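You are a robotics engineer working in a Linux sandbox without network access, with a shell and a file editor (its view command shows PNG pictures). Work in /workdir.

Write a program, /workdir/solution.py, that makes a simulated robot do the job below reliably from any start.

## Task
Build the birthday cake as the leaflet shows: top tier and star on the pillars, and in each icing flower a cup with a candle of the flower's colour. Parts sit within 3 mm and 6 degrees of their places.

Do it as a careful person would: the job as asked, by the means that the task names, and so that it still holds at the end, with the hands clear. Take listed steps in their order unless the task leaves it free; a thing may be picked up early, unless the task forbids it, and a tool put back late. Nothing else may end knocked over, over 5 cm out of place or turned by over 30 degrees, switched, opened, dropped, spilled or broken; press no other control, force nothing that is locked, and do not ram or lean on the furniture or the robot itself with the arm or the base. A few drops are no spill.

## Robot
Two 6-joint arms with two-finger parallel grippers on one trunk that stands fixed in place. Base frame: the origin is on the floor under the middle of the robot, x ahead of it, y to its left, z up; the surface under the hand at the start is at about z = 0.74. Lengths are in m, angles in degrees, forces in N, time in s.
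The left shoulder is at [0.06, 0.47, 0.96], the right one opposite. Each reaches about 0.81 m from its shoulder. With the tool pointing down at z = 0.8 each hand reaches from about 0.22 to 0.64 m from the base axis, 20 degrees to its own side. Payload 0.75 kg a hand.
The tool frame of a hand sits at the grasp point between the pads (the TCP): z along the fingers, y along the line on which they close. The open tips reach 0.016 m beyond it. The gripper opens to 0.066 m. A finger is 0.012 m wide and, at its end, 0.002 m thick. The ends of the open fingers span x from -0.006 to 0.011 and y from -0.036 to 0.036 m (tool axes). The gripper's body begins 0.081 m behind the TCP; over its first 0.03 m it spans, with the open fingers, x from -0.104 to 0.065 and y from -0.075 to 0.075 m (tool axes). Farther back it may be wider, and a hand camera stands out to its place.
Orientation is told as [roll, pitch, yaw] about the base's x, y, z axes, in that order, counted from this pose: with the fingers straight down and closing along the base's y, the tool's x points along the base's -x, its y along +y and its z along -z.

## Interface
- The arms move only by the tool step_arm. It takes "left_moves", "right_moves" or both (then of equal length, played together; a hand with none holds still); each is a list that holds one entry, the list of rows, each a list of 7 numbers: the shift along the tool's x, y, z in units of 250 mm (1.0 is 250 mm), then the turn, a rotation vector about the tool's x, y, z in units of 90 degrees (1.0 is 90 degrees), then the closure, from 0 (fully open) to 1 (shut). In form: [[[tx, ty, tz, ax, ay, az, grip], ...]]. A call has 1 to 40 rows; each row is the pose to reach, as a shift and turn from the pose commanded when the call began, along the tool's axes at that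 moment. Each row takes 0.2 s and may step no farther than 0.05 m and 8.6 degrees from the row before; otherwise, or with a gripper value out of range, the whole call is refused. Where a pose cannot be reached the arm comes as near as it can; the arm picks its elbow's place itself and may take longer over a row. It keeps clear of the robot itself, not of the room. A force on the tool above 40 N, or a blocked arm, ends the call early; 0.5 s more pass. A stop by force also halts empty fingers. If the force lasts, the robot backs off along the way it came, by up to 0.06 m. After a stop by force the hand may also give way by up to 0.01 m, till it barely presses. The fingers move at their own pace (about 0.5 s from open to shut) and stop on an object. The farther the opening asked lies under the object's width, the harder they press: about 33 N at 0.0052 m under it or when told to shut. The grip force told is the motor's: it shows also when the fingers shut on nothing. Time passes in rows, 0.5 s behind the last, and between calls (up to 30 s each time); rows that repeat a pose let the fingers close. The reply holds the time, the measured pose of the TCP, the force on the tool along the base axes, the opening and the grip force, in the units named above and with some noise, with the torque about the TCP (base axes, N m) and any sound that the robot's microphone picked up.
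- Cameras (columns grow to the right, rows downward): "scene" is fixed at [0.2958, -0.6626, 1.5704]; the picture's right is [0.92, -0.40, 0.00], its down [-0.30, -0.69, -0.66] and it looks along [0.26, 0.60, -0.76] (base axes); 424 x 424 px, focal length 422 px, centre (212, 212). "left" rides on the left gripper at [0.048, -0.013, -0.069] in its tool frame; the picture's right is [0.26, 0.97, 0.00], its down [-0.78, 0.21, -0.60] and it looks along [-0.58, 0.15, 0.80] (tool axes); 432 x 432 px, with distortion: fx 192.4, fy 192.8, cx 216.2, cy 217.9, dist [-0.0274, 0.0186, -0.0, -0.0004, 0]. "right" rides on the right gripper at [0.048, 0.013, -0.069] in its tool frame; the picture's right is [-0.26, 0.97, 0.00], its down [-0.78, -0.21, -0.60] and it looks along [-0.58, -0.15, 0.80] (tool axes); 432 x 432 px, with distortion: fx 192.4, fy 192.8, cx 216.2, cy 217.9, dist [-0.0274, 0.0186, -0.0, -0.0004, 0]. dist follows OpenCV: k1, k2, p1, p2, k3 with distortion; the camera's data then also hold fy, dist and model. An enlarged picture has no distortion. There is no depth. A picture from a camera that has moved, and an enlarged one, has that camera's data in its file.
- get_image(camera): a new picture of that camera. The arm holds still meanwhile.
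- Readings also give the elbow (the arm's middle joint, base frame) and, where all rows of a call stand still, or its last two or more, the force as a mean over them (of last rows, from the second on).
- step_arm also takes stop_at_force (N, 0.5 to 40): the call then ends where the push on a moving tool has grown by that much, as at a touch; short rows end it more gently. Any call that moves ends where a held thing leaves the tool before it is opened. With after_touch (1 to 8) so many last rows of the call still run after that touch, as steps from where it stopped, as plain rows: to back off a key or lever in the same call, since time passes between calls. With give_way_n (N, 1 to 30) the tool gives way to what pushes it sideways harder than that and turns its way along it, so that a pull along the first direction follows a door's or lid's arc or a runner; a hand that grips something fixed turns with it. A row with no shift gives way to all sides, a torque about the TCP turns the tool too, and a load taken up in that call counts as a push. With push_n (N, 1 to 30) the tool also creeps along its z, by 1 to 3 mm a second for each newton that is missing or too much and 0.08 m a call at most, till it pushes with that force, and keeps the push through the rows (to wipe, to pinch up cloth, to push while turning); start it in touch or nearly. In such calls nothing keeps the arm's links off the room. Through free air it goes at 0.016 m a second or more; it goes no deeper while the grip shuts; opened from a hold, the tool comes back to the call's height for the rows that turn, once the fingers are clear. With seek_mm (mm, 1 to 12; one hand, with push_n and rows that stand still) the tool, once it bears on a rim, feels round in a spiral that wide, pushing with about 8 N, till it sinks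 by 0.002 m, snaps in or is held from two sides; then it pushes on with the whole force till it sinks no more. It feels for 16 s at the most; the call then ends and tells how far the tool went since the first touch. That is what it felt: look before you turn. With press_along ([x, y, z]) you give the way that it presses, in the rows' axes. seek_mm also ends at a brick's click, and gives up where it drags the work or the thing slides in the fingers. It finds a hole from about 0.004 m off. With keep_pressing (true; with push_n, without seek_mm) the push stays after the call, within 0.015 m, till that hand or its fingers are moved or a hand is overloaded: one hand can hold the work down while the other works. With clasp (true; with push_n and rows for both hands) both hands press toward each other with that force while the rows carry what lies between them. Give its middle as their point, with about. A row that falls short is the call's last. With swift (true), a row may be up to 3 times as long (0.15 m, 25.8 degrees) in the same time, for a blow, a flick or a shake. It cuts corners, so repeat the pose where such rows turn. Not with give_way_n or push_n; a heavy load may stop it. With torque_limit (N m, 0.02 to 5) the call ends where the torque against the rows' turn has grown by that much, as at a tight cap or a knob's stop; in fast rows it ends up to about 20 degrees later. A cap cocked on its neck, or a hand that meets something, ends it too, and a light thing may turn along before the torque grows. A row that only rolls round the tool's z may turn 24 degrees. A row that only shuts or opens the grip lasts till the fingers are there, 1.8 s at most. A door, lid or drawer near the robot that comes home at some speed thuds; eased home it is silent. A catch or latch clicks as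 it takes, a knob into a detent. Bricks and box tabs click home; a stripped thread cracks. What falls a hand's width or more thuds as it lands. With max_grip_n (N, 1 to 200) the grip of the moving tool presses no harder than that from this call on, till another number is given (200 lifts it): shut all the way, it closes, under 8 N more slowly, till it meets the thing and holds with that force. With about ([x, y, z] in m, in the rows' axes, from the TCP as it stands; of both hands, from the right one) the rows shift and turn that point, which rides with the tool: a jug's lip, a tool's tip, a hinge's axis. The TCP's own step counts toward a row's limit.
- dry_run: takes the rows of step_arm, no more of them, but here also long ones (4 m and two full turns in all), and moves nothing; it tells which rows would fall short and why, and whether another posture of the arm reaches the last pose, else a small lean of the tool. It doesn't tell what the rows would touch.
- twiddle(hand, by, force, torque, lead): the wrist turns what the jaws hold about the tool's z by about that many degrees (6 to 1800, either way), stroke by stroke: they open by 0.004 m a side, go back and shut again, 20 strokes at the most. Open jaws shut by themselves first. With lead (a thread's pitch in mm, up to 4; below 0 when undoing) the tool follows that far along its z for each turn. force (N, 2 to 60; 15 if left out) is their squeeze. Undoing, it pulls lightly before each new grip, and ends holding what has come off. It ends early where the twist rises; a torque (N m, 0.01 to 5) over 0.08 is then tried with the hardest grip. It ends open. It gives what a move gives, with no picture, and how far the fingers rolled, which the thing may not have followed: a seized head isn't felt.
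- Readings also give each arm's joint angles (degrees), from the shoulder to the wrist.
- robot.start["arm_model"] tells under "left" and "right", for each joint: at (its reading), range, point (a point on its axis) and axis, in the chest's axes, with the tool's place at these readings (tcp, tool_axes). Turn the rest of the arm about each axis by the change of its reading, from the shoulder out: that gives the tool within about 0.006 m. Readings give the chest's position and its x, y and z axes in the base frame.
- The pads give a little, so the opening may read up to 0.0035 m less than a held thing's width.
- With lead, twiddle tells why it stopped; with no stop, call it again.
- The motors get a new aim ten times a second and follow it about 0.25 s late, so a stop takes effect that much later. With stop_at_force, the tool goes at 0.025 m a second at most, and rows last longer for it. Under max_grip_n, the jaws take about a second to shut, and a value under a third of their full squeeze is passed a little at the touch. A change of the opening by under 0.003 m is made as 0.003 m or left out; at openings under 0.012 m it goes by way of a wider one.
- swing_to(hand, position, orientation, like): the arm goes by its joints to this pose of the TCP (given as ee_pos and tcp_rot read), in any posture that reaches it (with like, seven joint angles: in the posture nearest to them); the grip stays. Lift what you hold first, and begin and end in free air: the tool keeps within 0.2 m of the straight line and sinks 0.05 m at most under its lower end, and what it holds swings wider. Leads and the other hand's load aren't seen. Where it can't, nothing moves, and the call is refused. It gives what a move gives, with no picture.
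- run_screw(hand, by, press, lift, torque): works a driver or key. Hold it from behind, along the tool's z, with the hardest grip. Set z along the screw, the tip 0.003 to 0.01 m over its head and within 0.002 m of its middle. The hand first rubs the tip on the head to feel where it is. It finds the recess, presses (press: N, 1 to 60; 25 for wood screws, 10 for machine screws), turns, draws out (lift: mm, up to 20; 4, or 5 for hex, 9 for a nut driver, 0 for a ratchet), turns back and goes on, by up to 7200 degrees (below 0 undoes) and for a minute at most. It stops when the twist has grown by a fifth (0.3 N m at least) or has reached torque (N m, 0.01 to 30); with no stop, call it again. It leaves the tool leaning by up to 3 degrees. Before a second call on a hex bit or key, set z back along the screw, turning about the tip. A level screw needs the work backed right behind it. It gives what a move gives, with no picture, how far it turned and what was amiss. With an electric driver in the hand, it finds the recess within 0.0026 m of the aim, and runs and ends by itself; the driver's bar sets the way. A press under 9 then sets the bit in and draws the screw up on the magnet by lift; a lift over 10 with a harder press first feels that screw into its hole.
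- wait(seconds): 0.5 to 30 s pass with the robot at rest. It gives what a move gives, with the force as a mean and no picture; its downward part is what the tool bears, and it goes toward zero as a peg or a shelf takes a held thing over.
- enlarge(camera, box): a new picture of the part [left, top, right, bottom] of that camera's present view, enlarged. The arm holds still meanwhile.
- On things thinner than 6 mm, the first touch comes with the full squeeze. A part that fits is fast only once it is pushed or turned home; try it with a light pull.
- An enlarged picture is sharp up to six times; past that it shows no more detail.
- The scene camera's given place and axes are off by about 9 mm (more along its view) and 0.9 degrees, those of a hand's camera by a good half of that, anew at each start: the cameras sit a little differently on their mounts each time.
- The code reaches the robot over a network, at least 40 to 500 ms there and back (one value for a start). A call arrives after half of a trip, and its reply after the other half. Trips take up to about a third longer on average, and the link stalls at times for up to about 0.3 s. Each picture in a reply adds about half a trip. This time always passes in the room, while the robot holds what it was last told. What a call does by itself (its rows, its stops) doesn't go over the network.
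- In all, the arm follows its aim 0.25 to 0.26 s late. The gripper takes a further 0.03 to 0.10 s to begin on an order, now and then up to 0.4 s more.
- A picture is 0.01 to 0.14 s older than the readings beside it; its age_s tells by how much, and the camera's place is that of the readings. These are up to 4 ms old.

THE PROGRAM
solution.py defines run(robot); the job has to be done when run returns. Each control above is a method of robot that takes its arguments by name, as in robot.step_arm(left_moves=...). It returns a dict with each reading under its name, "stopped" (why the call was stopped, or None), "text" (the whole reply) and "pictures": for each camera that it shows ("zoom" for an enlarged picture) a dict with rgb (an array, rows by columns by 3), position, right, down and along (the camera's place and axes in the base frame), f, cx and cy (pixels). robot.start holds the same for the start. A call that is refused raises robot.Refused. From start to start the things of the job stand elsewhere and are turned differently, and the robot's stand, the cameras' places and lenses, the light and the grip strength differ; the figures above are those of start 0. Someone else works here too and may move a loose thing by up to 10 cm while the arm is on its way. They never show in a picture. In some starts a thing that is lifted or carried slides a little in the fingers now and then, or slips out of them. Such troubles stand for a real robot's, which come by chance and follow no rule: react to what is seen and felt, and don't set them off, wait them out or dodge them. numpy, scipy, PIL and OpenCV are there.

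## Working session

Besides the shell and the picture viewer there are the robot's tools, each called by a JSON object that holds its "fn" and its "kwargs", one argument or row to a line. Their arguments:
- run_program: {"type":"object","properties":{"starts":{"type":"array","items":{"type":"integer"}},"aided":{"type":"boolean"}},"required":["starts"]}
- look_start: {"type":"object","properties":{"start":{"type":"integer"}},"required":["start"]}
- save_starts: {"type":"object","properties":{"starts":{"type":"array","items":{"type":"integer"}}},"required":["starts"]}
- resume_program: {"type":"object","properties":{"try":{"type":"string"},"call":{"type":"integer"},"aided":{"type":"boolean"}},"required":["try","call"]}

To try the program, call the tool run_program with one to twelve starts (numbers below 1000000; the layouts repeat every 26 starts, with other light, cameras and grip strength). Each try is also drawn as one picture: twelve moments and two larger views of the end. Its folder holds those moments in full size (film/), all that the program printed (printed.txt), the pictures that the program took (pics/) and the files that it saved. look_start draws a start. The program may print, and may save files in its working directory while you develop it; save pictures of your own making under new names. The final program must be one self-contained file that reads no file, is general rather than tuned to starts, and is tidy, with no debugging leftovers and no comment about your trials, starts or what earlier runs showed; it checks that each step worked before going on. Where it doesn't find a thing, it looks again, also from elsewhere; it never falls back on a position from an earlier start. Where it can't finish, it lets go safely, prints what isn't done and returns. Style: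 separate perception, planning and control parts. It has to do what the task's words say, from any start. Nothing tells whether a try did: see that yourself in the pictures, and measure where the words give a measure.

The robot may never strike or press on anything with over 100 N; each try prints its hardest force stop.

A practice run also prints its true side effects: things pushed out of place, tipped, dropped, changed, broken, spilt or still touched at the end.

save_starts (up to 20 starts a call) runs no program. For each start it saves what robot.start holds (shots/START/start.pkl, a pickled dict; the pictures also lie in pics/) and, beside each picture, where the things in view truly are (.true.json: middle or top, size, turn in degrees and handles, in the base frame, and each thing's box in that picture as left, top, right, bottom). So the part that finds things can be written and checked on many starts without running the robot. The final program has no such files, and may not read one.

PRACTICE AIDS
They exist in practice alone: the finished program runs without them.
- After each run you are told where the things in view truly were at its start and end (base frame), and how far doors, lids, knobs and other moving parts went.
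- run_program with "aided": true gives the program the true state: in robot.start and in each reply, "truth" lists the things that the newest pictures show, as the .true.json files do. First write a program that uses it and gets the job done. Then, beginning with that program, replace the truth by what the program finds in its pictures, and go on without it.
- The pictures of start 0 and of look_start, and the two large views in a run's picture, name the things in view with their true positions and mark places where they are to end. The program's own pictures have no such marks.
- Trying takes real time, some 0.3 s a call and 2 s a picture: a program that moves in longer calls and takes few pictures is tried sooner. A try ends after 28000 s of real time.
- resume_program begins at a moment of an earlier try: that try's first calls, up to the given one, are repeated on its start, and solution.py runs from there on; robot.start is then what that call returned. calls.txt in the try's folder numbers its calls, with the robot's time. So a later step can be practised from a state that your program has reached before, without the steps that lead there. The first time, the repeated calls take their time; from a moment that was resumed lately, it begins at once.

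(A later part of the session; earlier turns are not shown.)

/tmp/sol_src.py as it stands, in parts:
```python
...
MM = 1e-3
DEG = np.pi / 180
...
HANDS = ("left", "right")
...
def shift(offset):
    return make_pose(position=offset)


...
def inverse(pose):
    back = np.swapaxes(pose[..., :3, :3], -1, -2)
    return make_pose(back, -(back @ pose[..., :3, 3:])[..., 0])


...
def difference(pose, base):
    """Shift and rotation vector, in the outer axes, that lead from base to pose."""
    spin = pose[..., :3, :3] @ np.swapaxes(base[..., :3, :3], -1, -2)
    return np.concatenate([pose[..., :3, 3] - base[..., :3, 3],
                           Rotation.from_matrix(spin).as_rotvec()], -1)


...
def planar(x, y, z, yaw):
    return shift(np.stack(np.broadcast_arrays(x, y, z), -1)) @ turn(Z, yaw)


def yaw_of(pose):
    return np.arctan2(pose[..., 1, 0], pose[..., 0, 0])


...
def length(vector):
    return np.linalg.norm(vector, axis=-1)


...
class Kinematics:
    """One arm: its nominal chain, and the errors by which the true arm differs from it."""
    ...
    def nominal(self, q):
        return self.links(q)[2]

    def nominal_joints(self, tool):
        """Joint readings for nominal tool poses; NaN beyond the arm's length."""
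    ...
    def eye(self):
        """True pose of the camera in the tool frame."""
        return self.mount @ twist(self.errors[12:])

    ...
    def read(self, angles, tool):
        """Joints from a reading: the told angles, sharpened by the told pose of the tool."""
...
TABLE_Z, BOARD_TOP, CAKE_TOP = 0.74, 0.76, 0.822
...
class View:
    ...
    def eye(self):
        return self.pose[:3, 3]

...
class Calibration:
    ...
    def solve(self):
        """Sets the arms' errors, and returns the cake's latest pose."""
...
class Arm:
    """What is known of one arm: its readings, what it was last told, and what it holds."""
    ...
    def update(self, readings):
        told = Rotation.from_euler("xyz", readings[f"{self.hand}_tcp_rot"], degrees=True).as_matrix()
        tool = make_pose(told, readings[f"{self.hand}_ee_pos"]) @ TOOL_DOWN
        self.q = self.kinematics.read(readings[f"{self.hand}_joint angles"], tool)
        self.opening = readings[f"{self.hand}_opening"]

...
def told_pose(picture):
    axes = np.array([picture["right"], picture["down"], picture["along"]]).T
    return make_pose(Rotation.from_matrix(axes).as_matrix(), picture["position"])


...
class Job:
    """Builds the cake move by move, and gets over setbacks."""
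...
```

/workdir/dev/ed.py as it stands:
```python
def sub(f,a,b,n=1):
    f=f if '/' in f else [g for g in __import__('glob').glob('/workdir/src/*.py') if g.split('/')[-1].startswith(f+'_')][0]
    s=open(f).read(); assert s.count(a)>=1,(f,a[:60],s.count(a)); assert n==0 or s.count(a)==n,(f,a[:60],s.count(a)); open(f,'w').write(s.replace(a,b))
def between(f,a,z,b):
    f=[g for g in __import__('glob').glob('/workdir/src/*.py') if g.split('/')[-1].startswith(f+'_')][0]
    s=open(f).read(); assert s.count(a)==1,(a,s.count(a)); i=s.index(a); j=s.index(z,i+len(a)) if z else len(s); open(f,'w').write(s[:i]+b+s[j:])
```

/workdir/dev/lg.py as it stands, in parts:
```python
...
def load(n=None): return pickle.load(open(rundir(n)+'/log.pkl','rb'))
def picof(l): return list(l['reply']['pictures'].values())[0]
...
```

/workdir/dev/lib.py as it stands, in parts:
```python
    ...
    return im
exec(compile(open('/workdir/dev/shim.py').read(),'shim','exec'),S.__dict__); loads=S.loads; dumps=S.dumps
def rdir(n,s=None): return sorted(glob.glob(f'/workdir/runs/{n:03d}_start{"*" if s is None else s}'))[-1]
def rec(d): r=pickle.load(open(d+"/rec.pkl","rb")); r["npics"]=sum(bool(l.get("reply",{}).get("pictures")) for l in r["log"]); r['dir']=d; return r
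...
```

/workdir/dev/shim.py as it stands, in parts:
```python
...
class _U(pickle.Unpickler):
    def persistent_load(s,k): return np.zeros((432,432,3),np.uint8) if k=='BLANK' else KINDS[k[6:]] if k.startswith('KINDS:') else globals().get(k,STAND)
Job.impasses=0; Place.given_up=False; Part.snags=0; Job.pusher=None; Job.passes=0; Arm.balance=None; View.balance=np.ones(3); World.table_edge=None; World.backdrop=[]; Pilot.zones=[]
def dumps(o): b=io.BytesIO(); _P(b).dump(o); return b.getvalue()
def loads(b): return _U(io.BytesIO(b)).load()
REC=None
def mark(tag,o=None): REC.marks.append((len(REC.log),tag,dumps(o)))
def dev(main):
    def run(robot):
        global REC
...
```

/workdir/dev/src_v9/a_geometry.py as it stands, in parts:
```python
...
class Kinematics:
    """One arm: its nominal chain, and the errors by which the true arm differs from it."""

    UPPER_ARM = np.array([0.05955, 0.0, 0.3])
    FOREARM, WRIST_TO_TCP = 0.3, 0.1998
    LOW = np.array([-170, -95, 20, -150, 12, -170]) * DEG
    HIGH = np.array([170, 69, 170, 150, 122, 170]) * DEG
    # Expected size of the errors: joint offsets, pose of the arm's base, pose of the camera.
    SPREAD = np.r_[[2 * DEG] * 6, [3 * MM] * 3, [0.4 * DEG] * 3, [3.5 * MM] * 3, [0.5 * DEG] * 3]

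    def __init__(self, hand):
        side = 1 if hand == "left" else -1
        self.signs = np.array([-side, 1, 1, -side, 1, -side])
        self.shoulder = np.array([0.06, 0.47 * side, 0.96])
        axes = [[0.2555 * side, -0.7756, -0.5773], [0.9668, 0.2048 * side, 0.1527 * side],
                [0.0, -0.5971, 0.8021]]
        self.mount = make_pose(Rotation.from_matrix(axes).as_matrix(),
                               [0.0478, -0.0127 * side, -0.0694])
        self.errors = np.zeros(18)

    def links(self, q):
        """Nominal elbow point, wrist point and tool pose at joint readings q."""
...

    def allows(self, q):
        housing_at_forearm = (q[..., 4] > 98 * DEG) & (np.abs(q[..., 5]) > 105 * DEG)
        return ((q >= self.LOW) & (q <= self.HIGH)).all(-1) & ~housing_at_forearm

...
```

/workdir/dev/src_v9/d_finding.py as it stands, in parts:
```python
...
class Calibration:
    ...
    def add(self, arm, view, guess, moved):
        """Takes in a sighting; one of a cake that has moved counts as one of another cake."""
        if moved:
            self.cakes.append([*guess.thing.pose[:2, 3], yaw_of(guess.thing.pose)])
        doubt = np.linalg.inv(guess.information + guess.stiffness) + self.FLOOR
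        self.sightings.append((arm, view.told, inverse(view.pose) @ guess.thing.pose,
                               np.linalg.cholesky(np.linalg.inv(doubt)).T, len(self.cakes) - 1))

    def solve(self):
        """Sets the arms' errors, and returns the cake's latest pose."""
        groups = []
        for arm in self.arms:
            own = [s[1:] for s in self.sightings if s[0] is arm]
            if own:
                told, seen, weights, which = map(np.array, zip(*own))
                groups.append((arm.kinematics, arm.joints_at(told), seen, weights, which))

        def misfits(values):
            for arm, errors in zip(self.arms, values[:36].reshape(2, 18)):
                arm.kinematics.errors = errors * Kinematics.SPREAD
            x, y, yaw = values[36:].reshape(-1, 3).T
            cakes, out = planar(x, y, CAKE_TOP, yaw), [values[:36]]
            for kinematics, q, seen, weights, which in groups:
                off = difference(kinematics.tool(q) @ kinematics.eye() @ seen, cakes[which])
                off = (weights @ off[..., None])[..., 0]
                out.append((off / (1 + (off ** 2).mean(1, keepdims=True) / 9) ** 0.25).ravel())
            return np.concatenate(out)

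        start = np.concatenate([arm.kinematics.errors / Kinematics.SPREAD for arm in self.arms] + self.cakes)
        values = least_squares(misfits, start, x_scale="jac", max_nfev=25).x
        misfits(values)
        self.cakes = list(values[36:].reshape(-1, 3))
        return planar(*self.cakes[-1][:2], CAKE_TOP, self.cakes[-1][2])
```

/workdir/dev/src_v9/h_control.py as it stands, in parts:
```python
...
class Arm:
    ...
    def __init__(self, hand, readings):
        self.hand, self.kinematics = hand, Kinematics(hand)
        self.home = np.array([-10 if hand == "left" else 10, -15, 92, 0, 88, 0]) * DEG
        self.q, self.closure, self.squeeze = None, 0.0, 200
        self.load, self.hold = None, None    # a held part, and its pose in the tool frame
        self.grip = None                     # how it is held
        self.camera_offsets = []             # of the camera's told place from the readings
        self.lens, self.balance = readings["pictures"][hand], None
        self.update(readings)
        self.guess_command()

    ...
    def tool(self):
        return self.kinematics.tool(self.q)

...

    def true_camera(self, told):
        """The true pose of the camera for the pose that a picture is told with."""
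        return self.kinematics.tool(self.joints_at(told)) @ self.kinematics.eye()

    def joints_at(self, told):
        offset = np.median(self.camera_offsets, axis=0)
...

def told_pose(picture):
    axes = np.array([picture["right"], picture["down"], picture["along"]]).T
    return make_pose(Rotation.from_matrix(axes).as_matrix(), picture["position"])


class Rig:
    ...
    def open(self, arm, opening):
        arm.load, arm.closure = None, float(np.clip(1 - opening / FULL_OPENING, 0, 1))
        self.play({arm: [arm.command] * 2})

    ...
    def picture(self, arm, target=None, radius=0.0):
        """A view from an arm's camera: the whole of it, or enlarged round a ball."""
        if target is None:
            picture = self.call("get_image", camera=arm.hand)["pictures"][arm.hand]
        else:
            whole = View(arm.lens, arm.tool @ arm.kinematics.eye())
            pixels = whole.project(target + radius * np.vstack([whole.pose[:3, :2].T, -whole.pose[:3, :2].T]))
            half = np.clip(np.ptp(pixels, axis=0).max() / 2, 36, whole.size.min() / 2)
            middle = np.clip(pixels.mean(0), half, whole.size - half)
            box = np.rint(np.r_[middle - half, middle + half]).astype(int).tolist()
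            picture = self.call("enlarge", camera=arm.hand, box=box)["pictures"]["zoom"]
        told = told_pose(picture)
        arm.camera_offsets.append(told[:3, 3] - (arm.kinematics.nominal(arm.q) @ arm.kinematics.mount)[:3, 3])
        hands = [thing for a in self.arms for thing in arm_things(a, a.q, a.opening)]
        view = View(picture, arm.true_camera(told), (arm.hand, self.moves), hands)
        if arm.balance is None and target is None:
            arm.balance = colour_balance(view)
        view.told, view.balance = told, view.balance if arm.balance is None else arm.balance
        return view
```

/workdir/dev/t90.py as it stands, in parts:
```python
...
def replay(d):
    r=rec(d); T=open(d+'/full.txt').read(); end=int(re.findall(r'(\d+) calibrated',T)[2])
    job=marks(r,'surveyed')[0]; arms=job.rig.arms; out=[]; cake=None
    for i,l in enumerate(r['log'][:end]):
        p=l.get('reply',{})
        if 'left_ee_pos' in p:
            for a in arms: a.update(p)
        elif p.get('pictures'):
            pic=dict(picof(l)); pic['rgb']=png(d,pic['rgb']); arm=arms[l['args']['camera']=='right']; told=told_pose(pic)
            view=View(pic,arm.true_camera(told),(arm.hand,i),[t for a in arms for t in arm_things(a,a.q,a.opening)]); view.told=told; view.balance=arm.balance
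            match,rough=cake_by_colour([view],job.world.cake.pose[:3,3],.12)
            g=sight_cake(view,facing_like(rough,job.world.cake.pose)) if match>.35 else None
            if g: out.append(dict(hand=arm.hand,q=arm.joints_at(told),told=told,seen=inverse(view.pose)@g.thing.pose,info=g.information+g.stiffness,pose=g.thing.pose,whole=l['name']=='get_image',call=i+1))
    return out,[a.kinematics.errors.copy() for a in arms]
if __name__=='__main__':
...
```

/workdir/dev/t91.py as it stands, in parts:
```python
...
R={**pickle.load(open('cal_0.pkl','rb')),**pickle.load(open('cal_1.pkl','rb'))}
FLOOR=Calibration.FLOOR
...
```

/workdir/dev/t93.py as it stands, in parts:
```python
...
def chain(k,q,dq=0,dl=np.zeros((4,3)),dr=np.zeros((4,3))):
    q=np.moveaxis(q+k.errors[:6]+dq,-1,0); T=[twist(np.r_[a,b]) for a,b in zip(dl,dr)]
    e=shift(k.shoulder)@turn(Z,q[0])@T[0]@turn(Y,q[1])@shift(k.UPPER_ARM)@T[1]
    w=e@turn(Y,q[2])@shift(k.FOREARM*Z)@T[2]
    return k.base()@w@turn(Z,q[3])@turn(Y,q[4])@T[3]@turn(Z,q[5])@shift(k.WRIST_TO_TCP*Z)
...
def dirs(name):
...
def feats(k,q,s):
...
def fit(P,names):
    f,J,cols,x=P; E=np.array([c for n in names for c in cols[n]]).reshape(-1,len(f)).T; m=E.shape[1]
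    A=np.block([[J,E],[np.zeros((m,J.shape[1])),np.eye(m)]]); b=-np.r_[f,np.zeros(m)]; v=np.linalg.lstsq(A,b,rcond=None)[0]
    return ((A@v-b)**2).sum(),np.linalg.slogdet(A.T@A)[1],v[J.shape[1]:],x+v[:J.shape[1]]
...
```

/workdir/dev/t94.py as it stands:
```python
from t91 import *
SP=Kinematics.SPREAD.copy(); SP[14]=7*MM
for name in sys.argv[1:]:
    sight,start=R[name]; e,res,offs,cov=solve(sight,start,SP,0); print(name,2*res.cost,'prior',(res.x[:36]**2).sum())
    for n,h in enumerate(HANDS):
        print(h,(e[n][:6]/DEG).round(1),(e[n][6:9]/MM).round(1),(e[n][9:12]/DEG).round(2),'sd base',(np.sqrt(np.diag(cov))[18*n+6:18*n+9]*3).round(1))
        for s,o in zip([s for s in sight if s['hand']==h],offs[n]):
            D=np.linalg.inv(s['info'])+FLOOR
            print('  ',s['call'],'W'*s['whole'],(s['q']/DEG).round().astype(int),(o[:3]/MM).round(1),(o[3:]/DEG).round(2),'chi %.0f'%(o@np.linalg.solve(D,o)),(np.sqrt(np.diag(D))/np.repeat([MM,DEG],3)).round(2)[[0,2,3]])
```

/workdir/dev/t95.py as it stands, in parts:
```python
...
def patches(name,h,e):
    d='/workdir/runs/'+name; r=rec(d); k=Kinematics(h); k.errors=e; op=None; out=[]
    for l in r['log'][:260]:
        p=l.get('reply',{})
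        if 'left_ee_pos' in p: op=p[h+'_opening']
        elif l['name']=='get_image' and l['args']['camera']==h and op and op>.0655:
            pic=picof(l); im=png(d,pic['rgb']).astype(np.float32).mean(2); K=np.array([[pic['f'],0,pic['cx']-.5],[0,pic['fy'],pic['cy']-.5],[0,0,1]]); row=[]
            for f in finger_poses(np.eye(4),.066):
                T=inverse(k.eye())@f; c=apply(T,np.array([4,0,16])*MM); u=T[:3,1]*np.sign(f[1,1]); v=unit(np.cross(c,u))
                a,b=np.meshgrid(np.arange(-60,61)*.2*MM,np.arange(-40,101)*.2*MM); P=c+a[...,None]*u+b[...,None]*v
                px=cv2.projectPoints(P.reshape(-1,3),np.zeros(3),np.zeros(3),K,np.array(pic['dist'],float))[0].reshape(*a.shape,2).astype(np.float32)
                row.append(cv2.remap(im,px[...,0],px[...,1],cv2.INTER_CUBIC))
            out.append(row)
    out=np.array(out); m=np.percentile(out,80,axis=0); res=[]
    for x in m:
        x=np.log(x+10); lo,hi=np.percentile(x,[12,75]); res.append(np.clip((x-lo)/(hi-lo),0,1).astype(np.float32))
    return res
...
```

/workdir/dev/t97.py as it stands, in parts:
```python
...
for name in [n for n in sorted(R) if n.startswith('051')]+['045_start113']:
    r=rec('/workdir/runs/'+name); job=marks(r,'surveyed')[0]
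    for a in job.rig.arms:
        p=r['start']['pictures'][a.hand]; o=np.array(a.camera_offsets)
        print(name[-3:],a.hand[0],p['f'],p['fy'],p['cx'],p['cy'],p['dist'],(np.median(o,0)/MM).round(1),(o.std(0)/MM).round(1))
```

```bash
cd /workdir/dev; cat > t98.py <<'E'
from t91 import *
for name in sorted(R):
    r=rec('/workdir/runs/'+name); arms=[Arm(h,r['start']) for h in HANDS]; D={h:[] for h in HANDS}
    st={a.hand:difference(inverse(a.kinematics.nominal(a.q))@told_pose(r['start']['pictures'][a.hand]),a.kinematics.mount) for a in arms}
    for l in r['log'][:500]:
        p=l.get('reply',{})
        if 'left_ee_pos' in p:
            for a in arms: a.update(p)
        elif p.get('pictures'):
            a=arms[l['args']['camera']=='right']; T=a.kinematics.nominal(a.q); D[a.hand].append((T,told_pose(picof(l))))
    line=name[-8:]
    for a in arms:
        T,P=map(np.array,zip(*D[a.hand])); d=difference(P,T@a.kinematics.mount); A=np.concatenate([np.tile(np.eye(3),(len(T),1,1)),T[:,:3,:3]],2).reshape(-1,6)
        x=least_squares(lambda x:(A@x-d[:,:3].ravel()/MM),np.zeros(6),loss='soft_l1',f_scale=.1); rot=np.median(difference(inverse(T)@P,a.kinematics.mount)[:,3:],0)/DEG
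        line+=f' | base {x.x[:3].round(1)} tool {x.x[3:].round(1)} mad {np.median(abs(x.fun)):.2f} rot {abs(rot).max():.2f} st {(st[a.hand][:3]/MM).round(1)}'
    print(line.replace('  ',' '))
E
python3 t98.py
```

```text
start104 | base [-0.3 -0.4 -0.7] tool [ 0.1 -0.  0.1] mad 0.23 rot 0.11 st [ 0.5 -0.5 0.6] | base [ 0.2 0.6 -1.5] tool [ 0. 0. -0.] mad 0.24 rot 0.10 st [-0.3 0.3 1.2]
start111 | base [-0.1 0.4 -0.5] tool [0.1 0.1 0.1] mad 0.19 rot 0.08 st [-0.  0.4 0.6] | base [ 0.2 -0.4 -1.1] tool [ 0. -0. 0.] mad 0.17 rot 0.06 st [ 0. -0.4 1.3]
start112 | base [ 0.2 0.2 -0.3] tool [ 0.1 -0.1 0.3] mad 0.27 rot 0.02 st [-0.7 0.2 0.6] | base [-0.2 -0.2 -1.1] tool [ 0. -0.1 -0. ] mad 0.20 rot 0.10 st [ 0.2 -0.2 1. ]
start113 | base [ 0.3 0.2 -0.4] tool [0.1 0.1 0.1] mad 0.15 rot 0.03 st [-0.3 0.3 0.4] | base [-0.2 -0.3 -1. ] tool [ 0.1 0.1 -0. ] mad 0.17 rot 0.04 st [ 0.4 -0.3 1.2]
start116 | base [ 0.3 -0.3 -0.4] tool [0. 0. 0.2] mad 0.18 rot 0.10 st [-0.3 -0.6 0.3] | base [-0.3 0.4 -1.2] tool [-0. -0. -0.] mad 0.24 rot 0.03 st [0.3 0.2 1.4]
start126 | base [-0.4 -0.1 -0.5] tool [ 0.1 -0.1 0. ] mad 0.21 rot 0.02 st [ 0.5 -0.2 0.5] | base [ 0.5 0.3 -1.4] tool [0. 0. 0.1] mad 0.20 rot 0.10 st [-0.7 0.  1.5]
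_start20 | base [ 0.5 0.1 -0.4] tool [ 0.1 -0.  0.2] mad 0.19 rot 0.02 st [-0.6 0.1 0.3] | base [-0.5 -0.1 -1.3] tool [ 0. -0.  0.1] mad 0.15 rot 0.04 st [ 0.4 -0.4 1.1]
tart2013 | base [ 0.4 0. -0.6] tool [ 0.1 -0.  0.1] mad 0.20 rot 0.09 st [-0.3 -0.1 0.2] | base [-0.5 0.1 -1.3] tool [0.1 0. 0. ] mad 0.22 rot 0.04 st [0.3 0. 1.3]
tart2019 | base [ 0.5 0.1 -0.6] tool [0. 0. 0.1] mad 0.21 rot 0.05 st [-0.6 -0.2 0.6] | base [-0.4 -0.1 -1.4] tool [0. 0.1 0. ] mad 0.23 rot 0.09 st [ 0.7 -0.2 1.1]
tart2046 | base [-0.1 -0.4 -0.4] tool [ 0. -0.  0.1] mad 0.16 rot 0.08 st [ 0.2 -0.4 0.5] | base [-0.  0.4 -1. ] tool [ 0.1 -0.  0.1] mad 0.15 rot 0.04 st [-0.2 0.5 1.1]
tart2057 | base [ 0.1 -0.5 -0.5] tool [ 0.1 -0.  0.2] mad 0.20 rot 0.07 st [ 0. -0.5 0.5] | base [-0.2 0.6 -1.3] tool [-0.1 -0.  0. ] mad 0.18 rot 0.04 st [0.3 0.3 1.2]
_start72 | base [-0.3 0.3 -0.4] tool [ 0.1 -0.1 0.2] mad 0.25 rot 0.04 st [0.5 0.4 0.3] | base [ 0.4 -0.1 -1.1] tool [0.1 0. 0.1] mad 0.22 rot 0.03 st [-0.4 0.  1. ]
start131 | base [ 0.4 -0.2 -0.6] tool [0. 0. 0.2] mad 0.22 rot 0.05 st [-0.1 -0.2 0.4] | base [-0.4 0.2 -1.3] tool [ 0.1 0. -0. ] mad 0.16 rot 0.03 st [0.5 0.2 1.2]
start132 | base [-0.4 0.3 -0.5] tool [0. 0. 0.2] mad 0.24 rot 0.10 st [0.7 0.2 0.6] | base [ 0.5 -0.3 -1.6] tool [ 0.1 -0.1 -0.1] mad 0.20 rot 0.06 st [-0.6 -0.3 1.5]
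start135 | base [ 0.  0.4 -0.4] tool [0.1 0. 0.1] mad 0.18 rot 0.17 st [-0.3 0.5 0.3] | base [ 0.1 -0.4 -1. ] tool [ 0.1 0. -0.1] mad 0.16 rot 0.06 st [ 0.1 -0.3 1. ]
start136 | base [-0.1 0.4 -0.5] tool [0. 0. 0.1] mad 0.15 rot 0.08 st [0. 0.4 0.4] | base [ 0.1 -0.4 -1.1] tool [ 0.1 -0.  0.1] mad 0.14 rot 0.03 st [ 0.1 -0.3 0.8]
start140 | base [-0.1 -0.4 -0.4] tool [0.1 0. 0.2] mad 0.19 rot 0.03 st [-0. -0.3 0.4] | base [-0.  0.5 -1.3] tool [ 0. -0. -0.] mad 0.20 rot 0.07 st [-0.1 0.6 1.2]
start143 | base [ 0.3 0.4 -0.6] tool [-0. -0.  0.2] mad 0.17 rot 0.07 st [-0.3 0.4 0.7] | base [-0.3 -0.3 -1.3] tool [ 0.1 -0.  0. ] mad 0.22 rot 0.02 st [ 0.2 -0.5 1.4]
start144 | base [-0. -0.3 -0.4] tool [ 0.1 -0.1 0.2] mad 0.21 rot 0.06 st [-0. -0.7 0.4] | base [-0.  0.3 -1.3] tool [ 0.2 0. -0.1] mad 0.28 rot 0.09 st [0.1 0.6 1. ]
start145 | base [-0.4 -0.3 -0.5] tool [0. 0. 0.] mad 0.15 rot 0.03 st [ 0.6 -0.3 0.6] | base [ 0.4 0.3 -1.2] tool [ 0. -0.  0.1] mad 0.16 rot 0.08 st [-0.4 0.1 1.3]
start146 | base [ 0.1 0.4 -0.4] tool [0. 0. 0.1] mad 0.16 rot 0.03 st [-0.1 0.2 0.4] | base [ 0. -0.4 -1. ] tool [0.1 0. 0. ] mad 0.15 rot 0.06 st [-0.1 -0.5 1.1]
start149 | base [-0. -0.5 -0.6] tool [ 0. -0. 0.] mad 0.19 rot 0.09 st [-0.1 -0.5 0.6] | base [-0.  0.4 -1.1] tool [ 0.1 -0.  0. ] mad 0.18 rot 0.02 st [-0.2 0.5 1.2]
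tart2019 | base [ 0.5 0.1 -0.6] tool [0.1 0. 0. ] mad 0.18 rot 0.04 st [-0.6 -0.2 0.6] | base [-0.5 -0.1 -1.4] tool [-0.  0.1 0. ] mad 0.21 rot 0.08 st [ 0.7 -0.2 1.1]
_start72 | base [-0.3 0.2 -0.3] tool [0.1 0. 0.2] mad 0.18 rot 0.01 st [0.5 0.4 0.3] | base [ 0.5 -0.2 -1.2] tool [0. 0. 0.1] mad 0.23 rot 0.02 st [-0.4 0.  1. ]
start158 | base [ 0.1 0.4 -0.4] tool [0.1 0. 0.2] mad 0.17 rot 0.03 st [0.1 0.3 0.3] | base [-0.1 -0.4 -1.1] tool [ 0.1 0. -0. ] mad 0.17 rot 0.06 st [ 0.2 -0.7 1. ]
start162 | base [ 0.3 0.4 -0.6] tool [0.1 0. 0.1] mad 0.19 rot 0.07 st [-0.6 0.4 0.6] | base [-0.2 -0.5 -1.4] tool [0.9 0.2 0.7] mad 0.21 rot 0.02 st [ 1.2 -0.4 1.8]
start166 | base [ 0.4 0.3 -0.4] tool [ 0.1 -0.  0.2] mad 0.24 rot 0.06 st [-0.4 0.3 0.5] | base [-0.4 -0.3 -1.2] tool [ 0. 0. -0.] mad 0.20 rot 0.08 st [ 0.2 -0.3 1.1]
start167 | base [ 0.1 -0.4 -0.5] tool [0.1 0. 0.1] mad 0.21 rot 0.09 st [ 0.2 -0.1 0.4] | base [-0.3 0.5 -1.4] tool [ 0. -0.1 0.1] mad 0.21 rot 0.01 st [0.3 0.6 1.1]
start169 | base [ 0.4 -0.2 -0.5] tool [0. 0. 0.1] mad 0.23 rot 0.05 st [-0.5 -0.2 0.4] | base [-0.4 0.1 -1.2] tool [ 0.1 0. -0. ] mad 0.20 rot 0.05 st [ 0.1 -0.1 1.1]
start170 | base [-0.1 -0.5 -0.5] tool [0.1 0. 0.1] mad 0.17 rot 0.01 st [ 0.2 -0.6 0.7] | base [-0.  0.6 -1.4] tool [ 0. 0. -0.] mad 0.17 rot 0.08 st [0.1 0.2 1.3]
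start174 | base [ 0.4 -0.1 -0.4] tool [0.1 0.1 0.1] mad 0.16 rot 0.05 st [-0.2 -0.3 0.5] | base [-0.4 0.2 -1.2] tool [ 0. -0. -0.] mad 0.16 rot 0.04 st [ 0.4 -0.1 1. ]
start176 | base [-0.  0.5 -0.7] tool [0. 0. 0.1] mad 0.18 rot 0.04 st [0.1 0.4 0.4] | base [ 0.3 -0.4 -1.5] tool [-0. -0. 0.] mad 0.25 rot 0.09 st [-0.3 -0.6 1.2]
start177 | base [-0.3 0.3 -0.5] tool [0. 0. 0.1] mad 0.20 rot 0.07 st [0.4 0.3 0.6] | base [ 0.4 -0.3 -1.1] tool [-4. -1.1 5.7] mad 0.15 rot 0.15 st [-4.6 -1.5 6.9]
start178 | base [ 0.4 0.2 -0.6] tool [-0. -0.  0.1] mad 0.22 rot 0.05 st [-0.2 0.4 0.2] | base [-0.3 -0.2 -1.2] tool [0. 0. 0.1] mad 0.20 rot 0.04 st [ 0.4 -0.3 1.2]
start180 | base [ 0.4 -0.2 -0.3] tool [0.1 0. 0.2] mad 0.21 rot 0.07 st [-0.3 -0.1 0.1] | base [-0.4 0.1 -1.1] tool [ 0. -0.  0.2] mad 0.23 rot 0.03 st [0.5 0.1 0.8]
start181 | base [-0.5 -0.2 -0.4] tool [0.1 0. 0.1] mad 0.20 rot 0.04 st [ 0.6 -0.1 0.5] | base [ 0.4 0.4 -1.4] tool [-0. -0. 0.] mad 0.19 rot 0.09 st [-0.6 0.5 1.1]
```

```bash
cd /workdir/dev; cat > e47.py <<'E'
from ed import *
sub('a','''        self.errors = np.zeros(18)
''','''        self.errors = np.zeros(18)
        self.told_offsets = np.zeros((2, 3))    # of the camera's told place, in the base's and in the tool's axes
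''')
sub('a','''[3.5 * MM] * 3, [0.5 * DEG] * 3]''','''[3.5 * MM] * 2, 7 * MM, [0.5 * DEG] * 3]''')
sub('a','''    def allows(self, q):''','''    def learn_told_places(self, q, told):
        """Finds how the told poses of the camera lie beside those that follow from joint readings."""
        tools = self.nominal(q)
        rows = np.vstack([np.c_[np.eye(3), tool[:3, :3]] for tool in tools])
        off = (told - tools @ self.mount)[:, :3, 3].ravel()
        self.told_offsets = np.linalg.solve(rows.T @ rows + np.diag([0.1] * 3 + [0.01] * 3), rows.T @ off).reshape(2, 3)

    def joints_at(self, told):
        """Joint readings at the time of a picture, from the pose that it is told with."""
        in_base, on_tool = shift(-self.told_offsets)
        return self.nominal_joints(in_base @ told @ inverse(self.mount) @ on_tool)

    def allows(self, q):''')
sub('h','''        self.camera_offsets = []             # of the camera's told place from the readings
''','')
between('h','''
    def true_camera(self, told):''','''

def told_pose''','''
    def true_camera(self, told):
        """The true pose of the camera for the pose that a picture is told with."""
        return self.kinematics.tool(self.kinematics.joints_at(told)) @ self.kinematics.eye()
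''')
sub('h','''        arm.camera_offsets.append(told[:3, 3] - (arm.kinematics.nominal(arm.q) @ arm.kinematics.mount)[:3, 3])
''','')
sub('d','''        self.sightings.append((arm, view.told, inverse''','''        self.sightings.append((arm, arm.q, view.told, inverse''')
sub('d','''                told, seen, weights, which = map(np.array, zip(*own))
                groups.append((arm.kinematics, arm.joints_at(told), seen, weights, which))''','''                q, told, seen, weights, which = map(np.array, zip(*own))
                arm.kinematics.learn_told_places(q, told)
                groups.append((arm.kinematics, arm.kinematics.joints_at(told), seen, weights, which))''')
E
cat ed.py; python3 e47.py; grep -n "true_camera" -B3 -A8 ../src/h_control.py | head -40
python3 - <<'E'
s=open('/workdir/dev/shim.py').read()
s=s.replace("Job.impasses=0;","Kinematics.told_offsets=np.zeros((2,3)); Job.impasses=0;")
s=s.replace("def loads(b): return _U(io.BytesIO(b)).load()","""def loads(b):
    o=_U(io.BytesIO(b)).load()
    for a in (o.rig.arms if isinstance(o,Job) else ()):
        if getattr(a,'camera_offsets',None): a.kinematics.told_offsets=np.array([np.median(a.camera_offsets,axis=0),np.zeros(3)]); a.camera_offsets=None
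    return o""")
open('/workdir/dev/shim.py','w').write(s)
s=open('/workdir/dev/t90.py').read()
s=s.replace("q=arm.joints_at(told)","q=arm.kinematics.joints_at(told),read=arm.q")
s=s.replace("    return out,[","""    for a in arms:
        own=[s for s in out if s['hand']==a.hand]; a.kinematics.learn_told_places(np.array([s['read'] for s in own]),np.array([s['told'] for s in own]))
        for s in own: s['q']=a.kinematics.joints_at(s['told'])
        print(d[-8:],a.hand,(a.kinematics.told_offsets/MM).round(1).ravel())
    return out,[""")
open('/workdir/dev/t90.py','w').write(s)
E
(OMP_NUM_THREADS=1 python3 t90.py 0 > /tmp/a0 & OMP_NUM_THREADS=1 python3 t90.py 1 > /tmp/a1; wait); cat /tmp/a0 /tmp/a1 | grep -E "17[0-9]|162|113"
```

```text
def sub(f,a,b,n=1):
    f=f if '/' in f else [g for g in __import__('glob').glob('/workdir/src/*.py') if g.split('/')[-1].startswith(f+'_')][0]
    s=open(f).read(); assert s.count(a)>=1,(f,a[:60],s.count(a)); assert n==0 or s.count(a)==n,(f,a[:60],s.count(a)); open(f,'w').write(s.replace(a,b))
def between(f,a,z,b):
    f=[g for g in __import__('glob').glob('/workdir/src/*.py') if g.split('/')[-1].startswith(f+'_')][0]
    s=open(f).read(); assert s.count(a)==1,(a,s.count(a)); i=s.index(a); j=s.index(z,i+len(a)) if z else len(s); open(f,'w').write(s[:i]+b+s[j:])
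104-            raise Trouble(f"the {self.hand} arm is at the end of its reach")
105-        return shift(step) @ self.command
106-
107:    def true_camera(self, told):
108-        """The true pose of the camera for the pose that a picture is told with."""
109-        return self.kinematics.tool(self.kinematics.joints_at(told)) @ self.kinematics.eye()
110-
111-
112-def told_pose(picture):
113-    axes = np.array([picture["right"], picture["down"], picture["along"]]).T
114-    return make_pose(Rotation.from_matrix(axes).as_matrix(), picture["position"])
115-
--
305-            picture = self.call("enlarge", camera=arm.hand, box=box)["pictures"]["zoom"]
306-        told = told_pose(picture)
307-        hands = [thing for a in self.arms for thing in arm_things(a, a.q, a.opening)]
308:        view = View(picture, arm.true_camera(told), (arm.hand, self.moves), hands)
309-        if arm.balance is None and target is None:
310-            arm.balance = colour_balance(view)
311-        view.told, view.balance = told, view.balance if arm.balance is None else arm.balance
312-        return view
start174 left [ 0.4 -0.3 -0.5  0.  -0.  -0.1]
start174 right [-0.5  0.3 -1.2 -0.   0.1 -0. ]
start177 left [-0.1  0.1 -0.9 -0.   0.  -0.1]
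start177 right [ 0.3 -0.2 -1.4 -3.9 -0.9  5.5]
start113 left [ 0.3  0.2 -0.5 -0.1  0.1 -0.2]
start113 right [-0.3 -0.2 -1.1  0.1  0.1 -0.1]
start162 left [ 0.3  0.1 -0.7  0.1 -0.1  0. ]
start162 right [-0.1 -0.  -2.   1.   0.1  0.1]
start170 left [-0.  -0.6 -0.7  0.1  0.  -0.2]
start170 right [-0.1  0.7 -1.8  0.1  0.2 -0.2]
start176 left [-0.2  0.4 -0.7  0.1 -0.  -0.1]
start176 right [ 0.3 -0.3 -1.5  0.1  0.1 -0.1]
start178 left [ 0.5 -0.1 -1.   0.1 -0.2 -0.3]
start178 right [-0.4 -0.2 -0.9  0.1  0.5  0.7]
```

```bash
cd /workdir/dev; grep -n "told_offsets\|learn_told_places\|joints_at" ../src/*.py; cat > t99.py <<'E'
from t93 import *
# model selection with fixed weights
SP=Kinematics.SPREAD.copy()
def prepare(name):
    sight,start=R[name]; e,res,offs,cov=solve(sight,start,SP,0); nc=len(res.x)-38
    cakes=[];which=[]
    for s in sight:
        p=s['pose']
        if not cakes or length(p[:2,3]-cakes[-1][:2])>.012: cakes.append(np.r_[p[:2,3],yaw_of(p)])
        which.append(len(cakes)-1)
    def mis(v,extra=None):
        x,y,yaw=v[36:].reshape(-1,3).T; C=planar(x,y,CAKE_TOP,yaw); out=[v[:36]]
        for n,h in enumerate(HANDS):
            k=Kinematics(h); k.errors=v[18*n:18*n+18]*SP; q,seen,w,wh,F=G[n]
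            a={x:val*.01 for x,val in F[extra[1]].items()} if extra and extra[0]==n else {}
            out.append((w@difference(chain(k,q,**a)@k.eye()@seen,C[wh])[...,None]).ravel())
        return np.concatenate(out)
    G=[]
    for n,h in enumerate(HANDS):
        own=[s for s in sight if s['hand']==h]; q=np.array([s['q'] for s in own]); k=Kinematics(h); k.errors=e[n]
        w=np.array([np.linalg.cholesky(np.linalg.inv(np.linalg.inv(s['info'])+FLOOR)).T for s in own])
        G.append((q,np.array([s['seen'] for s in own]),w,np.array([c for c,s in zip(which,sight) if s['hand']==h]),feats(k,q,np.array([dirs(name)[h,s['call']] for s in own]))))
    v=np.delete(res.x,[36,37]); f=mis(v); J=np.array([(mis(v+d*1e-5)-f)/1e-5 for d in np.eye(len(v))]).T
    return f,J,{n:[(mis(v,(a,n))-f)*100 for a in (0,1)] for n in G[0][4]},v
if __name__=='__main__':
    PP={n:prepare(n) for n in sorted(R)}; pickle.dump(PP,open('/tmp/pp.pkl','wb')); chosen=[]
    print({n[-3:]:round(fit(P,[])[0]) for n,P in PP.items()})
    for it in range(7):
        b=np.mean([fit(P,chosen)[:2] for P in PP.values()],0); print('base',chosen,b); out=[]
        for f in next(iter(PP.values()))[2]:
            if f in chosen: continue
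            o=[fit(P,chosen+[f]) for P in PP.values()]; v=np.concatenate([x[2][-2:] for x in o])
            out.append((np.mean([x[0]+x[1] for x in o])-b.sum(),np.mean([x[0] for x in o])-b[0],f,v.mean(),v.std()))
        out.sort(); print(*['  %.1f %.1f %s %.2f+-%.2f;'%o for o in out[:4]]); chosen.append(out[0][2])
    print({n[-3:]:round(fit(P,chosen)[0]) for n,P in PP.items()})
E
OMP_NUM_THREADS=1 python3 t99.py; OMP_NUM_THREADS=1 python3 t94.py 051_start177 | grep -E "^(051|left|right)"
```

```text
../src/a_geometry.py:144:        self.told_offsets = np.zeros((2, 3))    # of the camera's told place, in the base's and in the tool's axes
../src/a_geometry.py:185:    def learn_told_places(self, q, told):
../src/a_geometry.py:190:        self.told_offsets = np.linalg.solve(rows.T @ rows + np.diag([0.1] * 3 + [0.01] * 3), rows.T @ off).reshape(2, 3)
../src/a_geometry.py:192:    def joints_at(self, told):
../src/a_geometry.py:194:        in_base, on_tool = shift(-self.told_offsets)
../src/d_finding.py:384:                arm.kinematics.learn_told_places(q, told)
../src/d_finding.py:385:                groups.append((arm.kinematics, arm.kinematics.joints_at(told), seen, weights, which))
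../src/h_control.py:109:        return self.kinematics.tool(self.kinematics.joints_at(told)) @ self.kinematics.eye()
{'104': 189, '111': 442, '112': 112, '113': 689, '116': 45, '126': 48, 't20': 68, '013': 47, '019': 59, '046': 88, '057': 68, 't72': 60, '131': 56, '132': 57, '135': 135, '136': 168, '140': 97, '143': 301, '144': 326, '145': 114, '146': 189, '149': 198, '158': 51, '162': 109, '166': 48, '167': 50, '169': 76, '170': 346, '174': 110, '176': 56, '177': 117, '178': 56, '180': 92, '181': 122}
base [] [137.295 276.937]
  -4.1 -15.5 len3y 0.01+-0.15;   -1.7 -11.8 sag4 0.08+-0.19;   -1.7 -13.3 rot3x 0.01+-0.14;   -1.5 -10.0 sag3 -0.10+-0.29;
base ['len3y'] [121.756 288.399]
  -2.3 -12.0 len0y 0.01+-0.23;   -2.3 -12.0 len2y 0.01+-0.23;   -2.3 -12.0 len1y 0.01+-0.23;   -0.2 -3.0 len1x 0.16+-0.58;
base ['len3y', 'len0y'] [109.739 298.119]
  -0.8 -9.1 sag3 -0.10+-0.28;   -0.4 -11.7 sag5 -0.07+-0.14;   -0.0 -0.2 rot2z 0.03+-0.28;   0.0 -0.1 rot3z -0.05+-0.22;
base ['len3y', 'len0y', 'sag3'] [100.686 306.345]
  -0.1 -9.9 rot0x 0.02+-0.19;   -0.0 -0.2 rot2z 0.03+-0.28;   0.0 -0.1 rot3z -0.05+-0.22;   0.1 -0.1 rot3y 0.00+-0.16;
base ['len3y', 'len0y', 'sag3', 'rot0x'] [ 90.755 316.164]
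  -0.0 -0.2 rot2z 0.03+-0.28;   0.0 -0.1 rot3z -0.05+-0.22;   0.1 -0.1 rot3y 0.00+-0.16;   0.1 -0.0 rot0z -0.02+-0.12;
base ['len3y', 'len0y', 'sag3', 'rot0x', 'rot2z'] [ 90.592 316.285]
  0.0 -0.1 rot3z -0.05+-0.22;   0.1 -0.1 rot3y 0.00+-0.16;   0.1 -0.0 rot0z -0.02+-0.12;   0.1 -0.0 rot1y 0.01+-0.06;
base ['len3y', 'len0y', 'sag3', 'rot0x', 'rot2z', 'rot3z'] [ 90.486 316.399]
  0.1 -0.1 rot3y 0.00+-0.16;   0.1 -0.0 rot0z -0.02+-0.12;   0.1 -0.0 rot1y 0.01+-0.06;   0.1 -0.0 rot0y -0.01+-0.03;
{'104': 99, '111': 314, '112': 62, '113': 283, '116': 37, '126': 31, 't20': 52, '013': 43, '019': 40, '046': 73, '057': 52, 't72': 54, '131': 51, '132': 45, '135': 80, '136': 123, '140': 65, '143': 289, '144': 116, '145': 90, '146': 97, '149': 164, '158': 41, '162': 85, '166': 39, '167': 38, '169': 58, '170': 198, '174': 82, '176': 43, '177': 73, '178': 45, '180': 56, '181': 107}
051_start177 111.2982224421459 prior 16.932813254429476
left [ 0.7  0.4 -0.1 -2.9 -2.   4.3] [0.  1.3 0.7] [-0.14 -0.3   0.03] sd base [3.  2.1 0.5]
right [-0.6  0.1  0.3  0.8 -1.2 -1.2] [-0.  -1.3  0.2] [ 0.06 -0.17 -0.02] sd base [3.  2.1 0.4]
```

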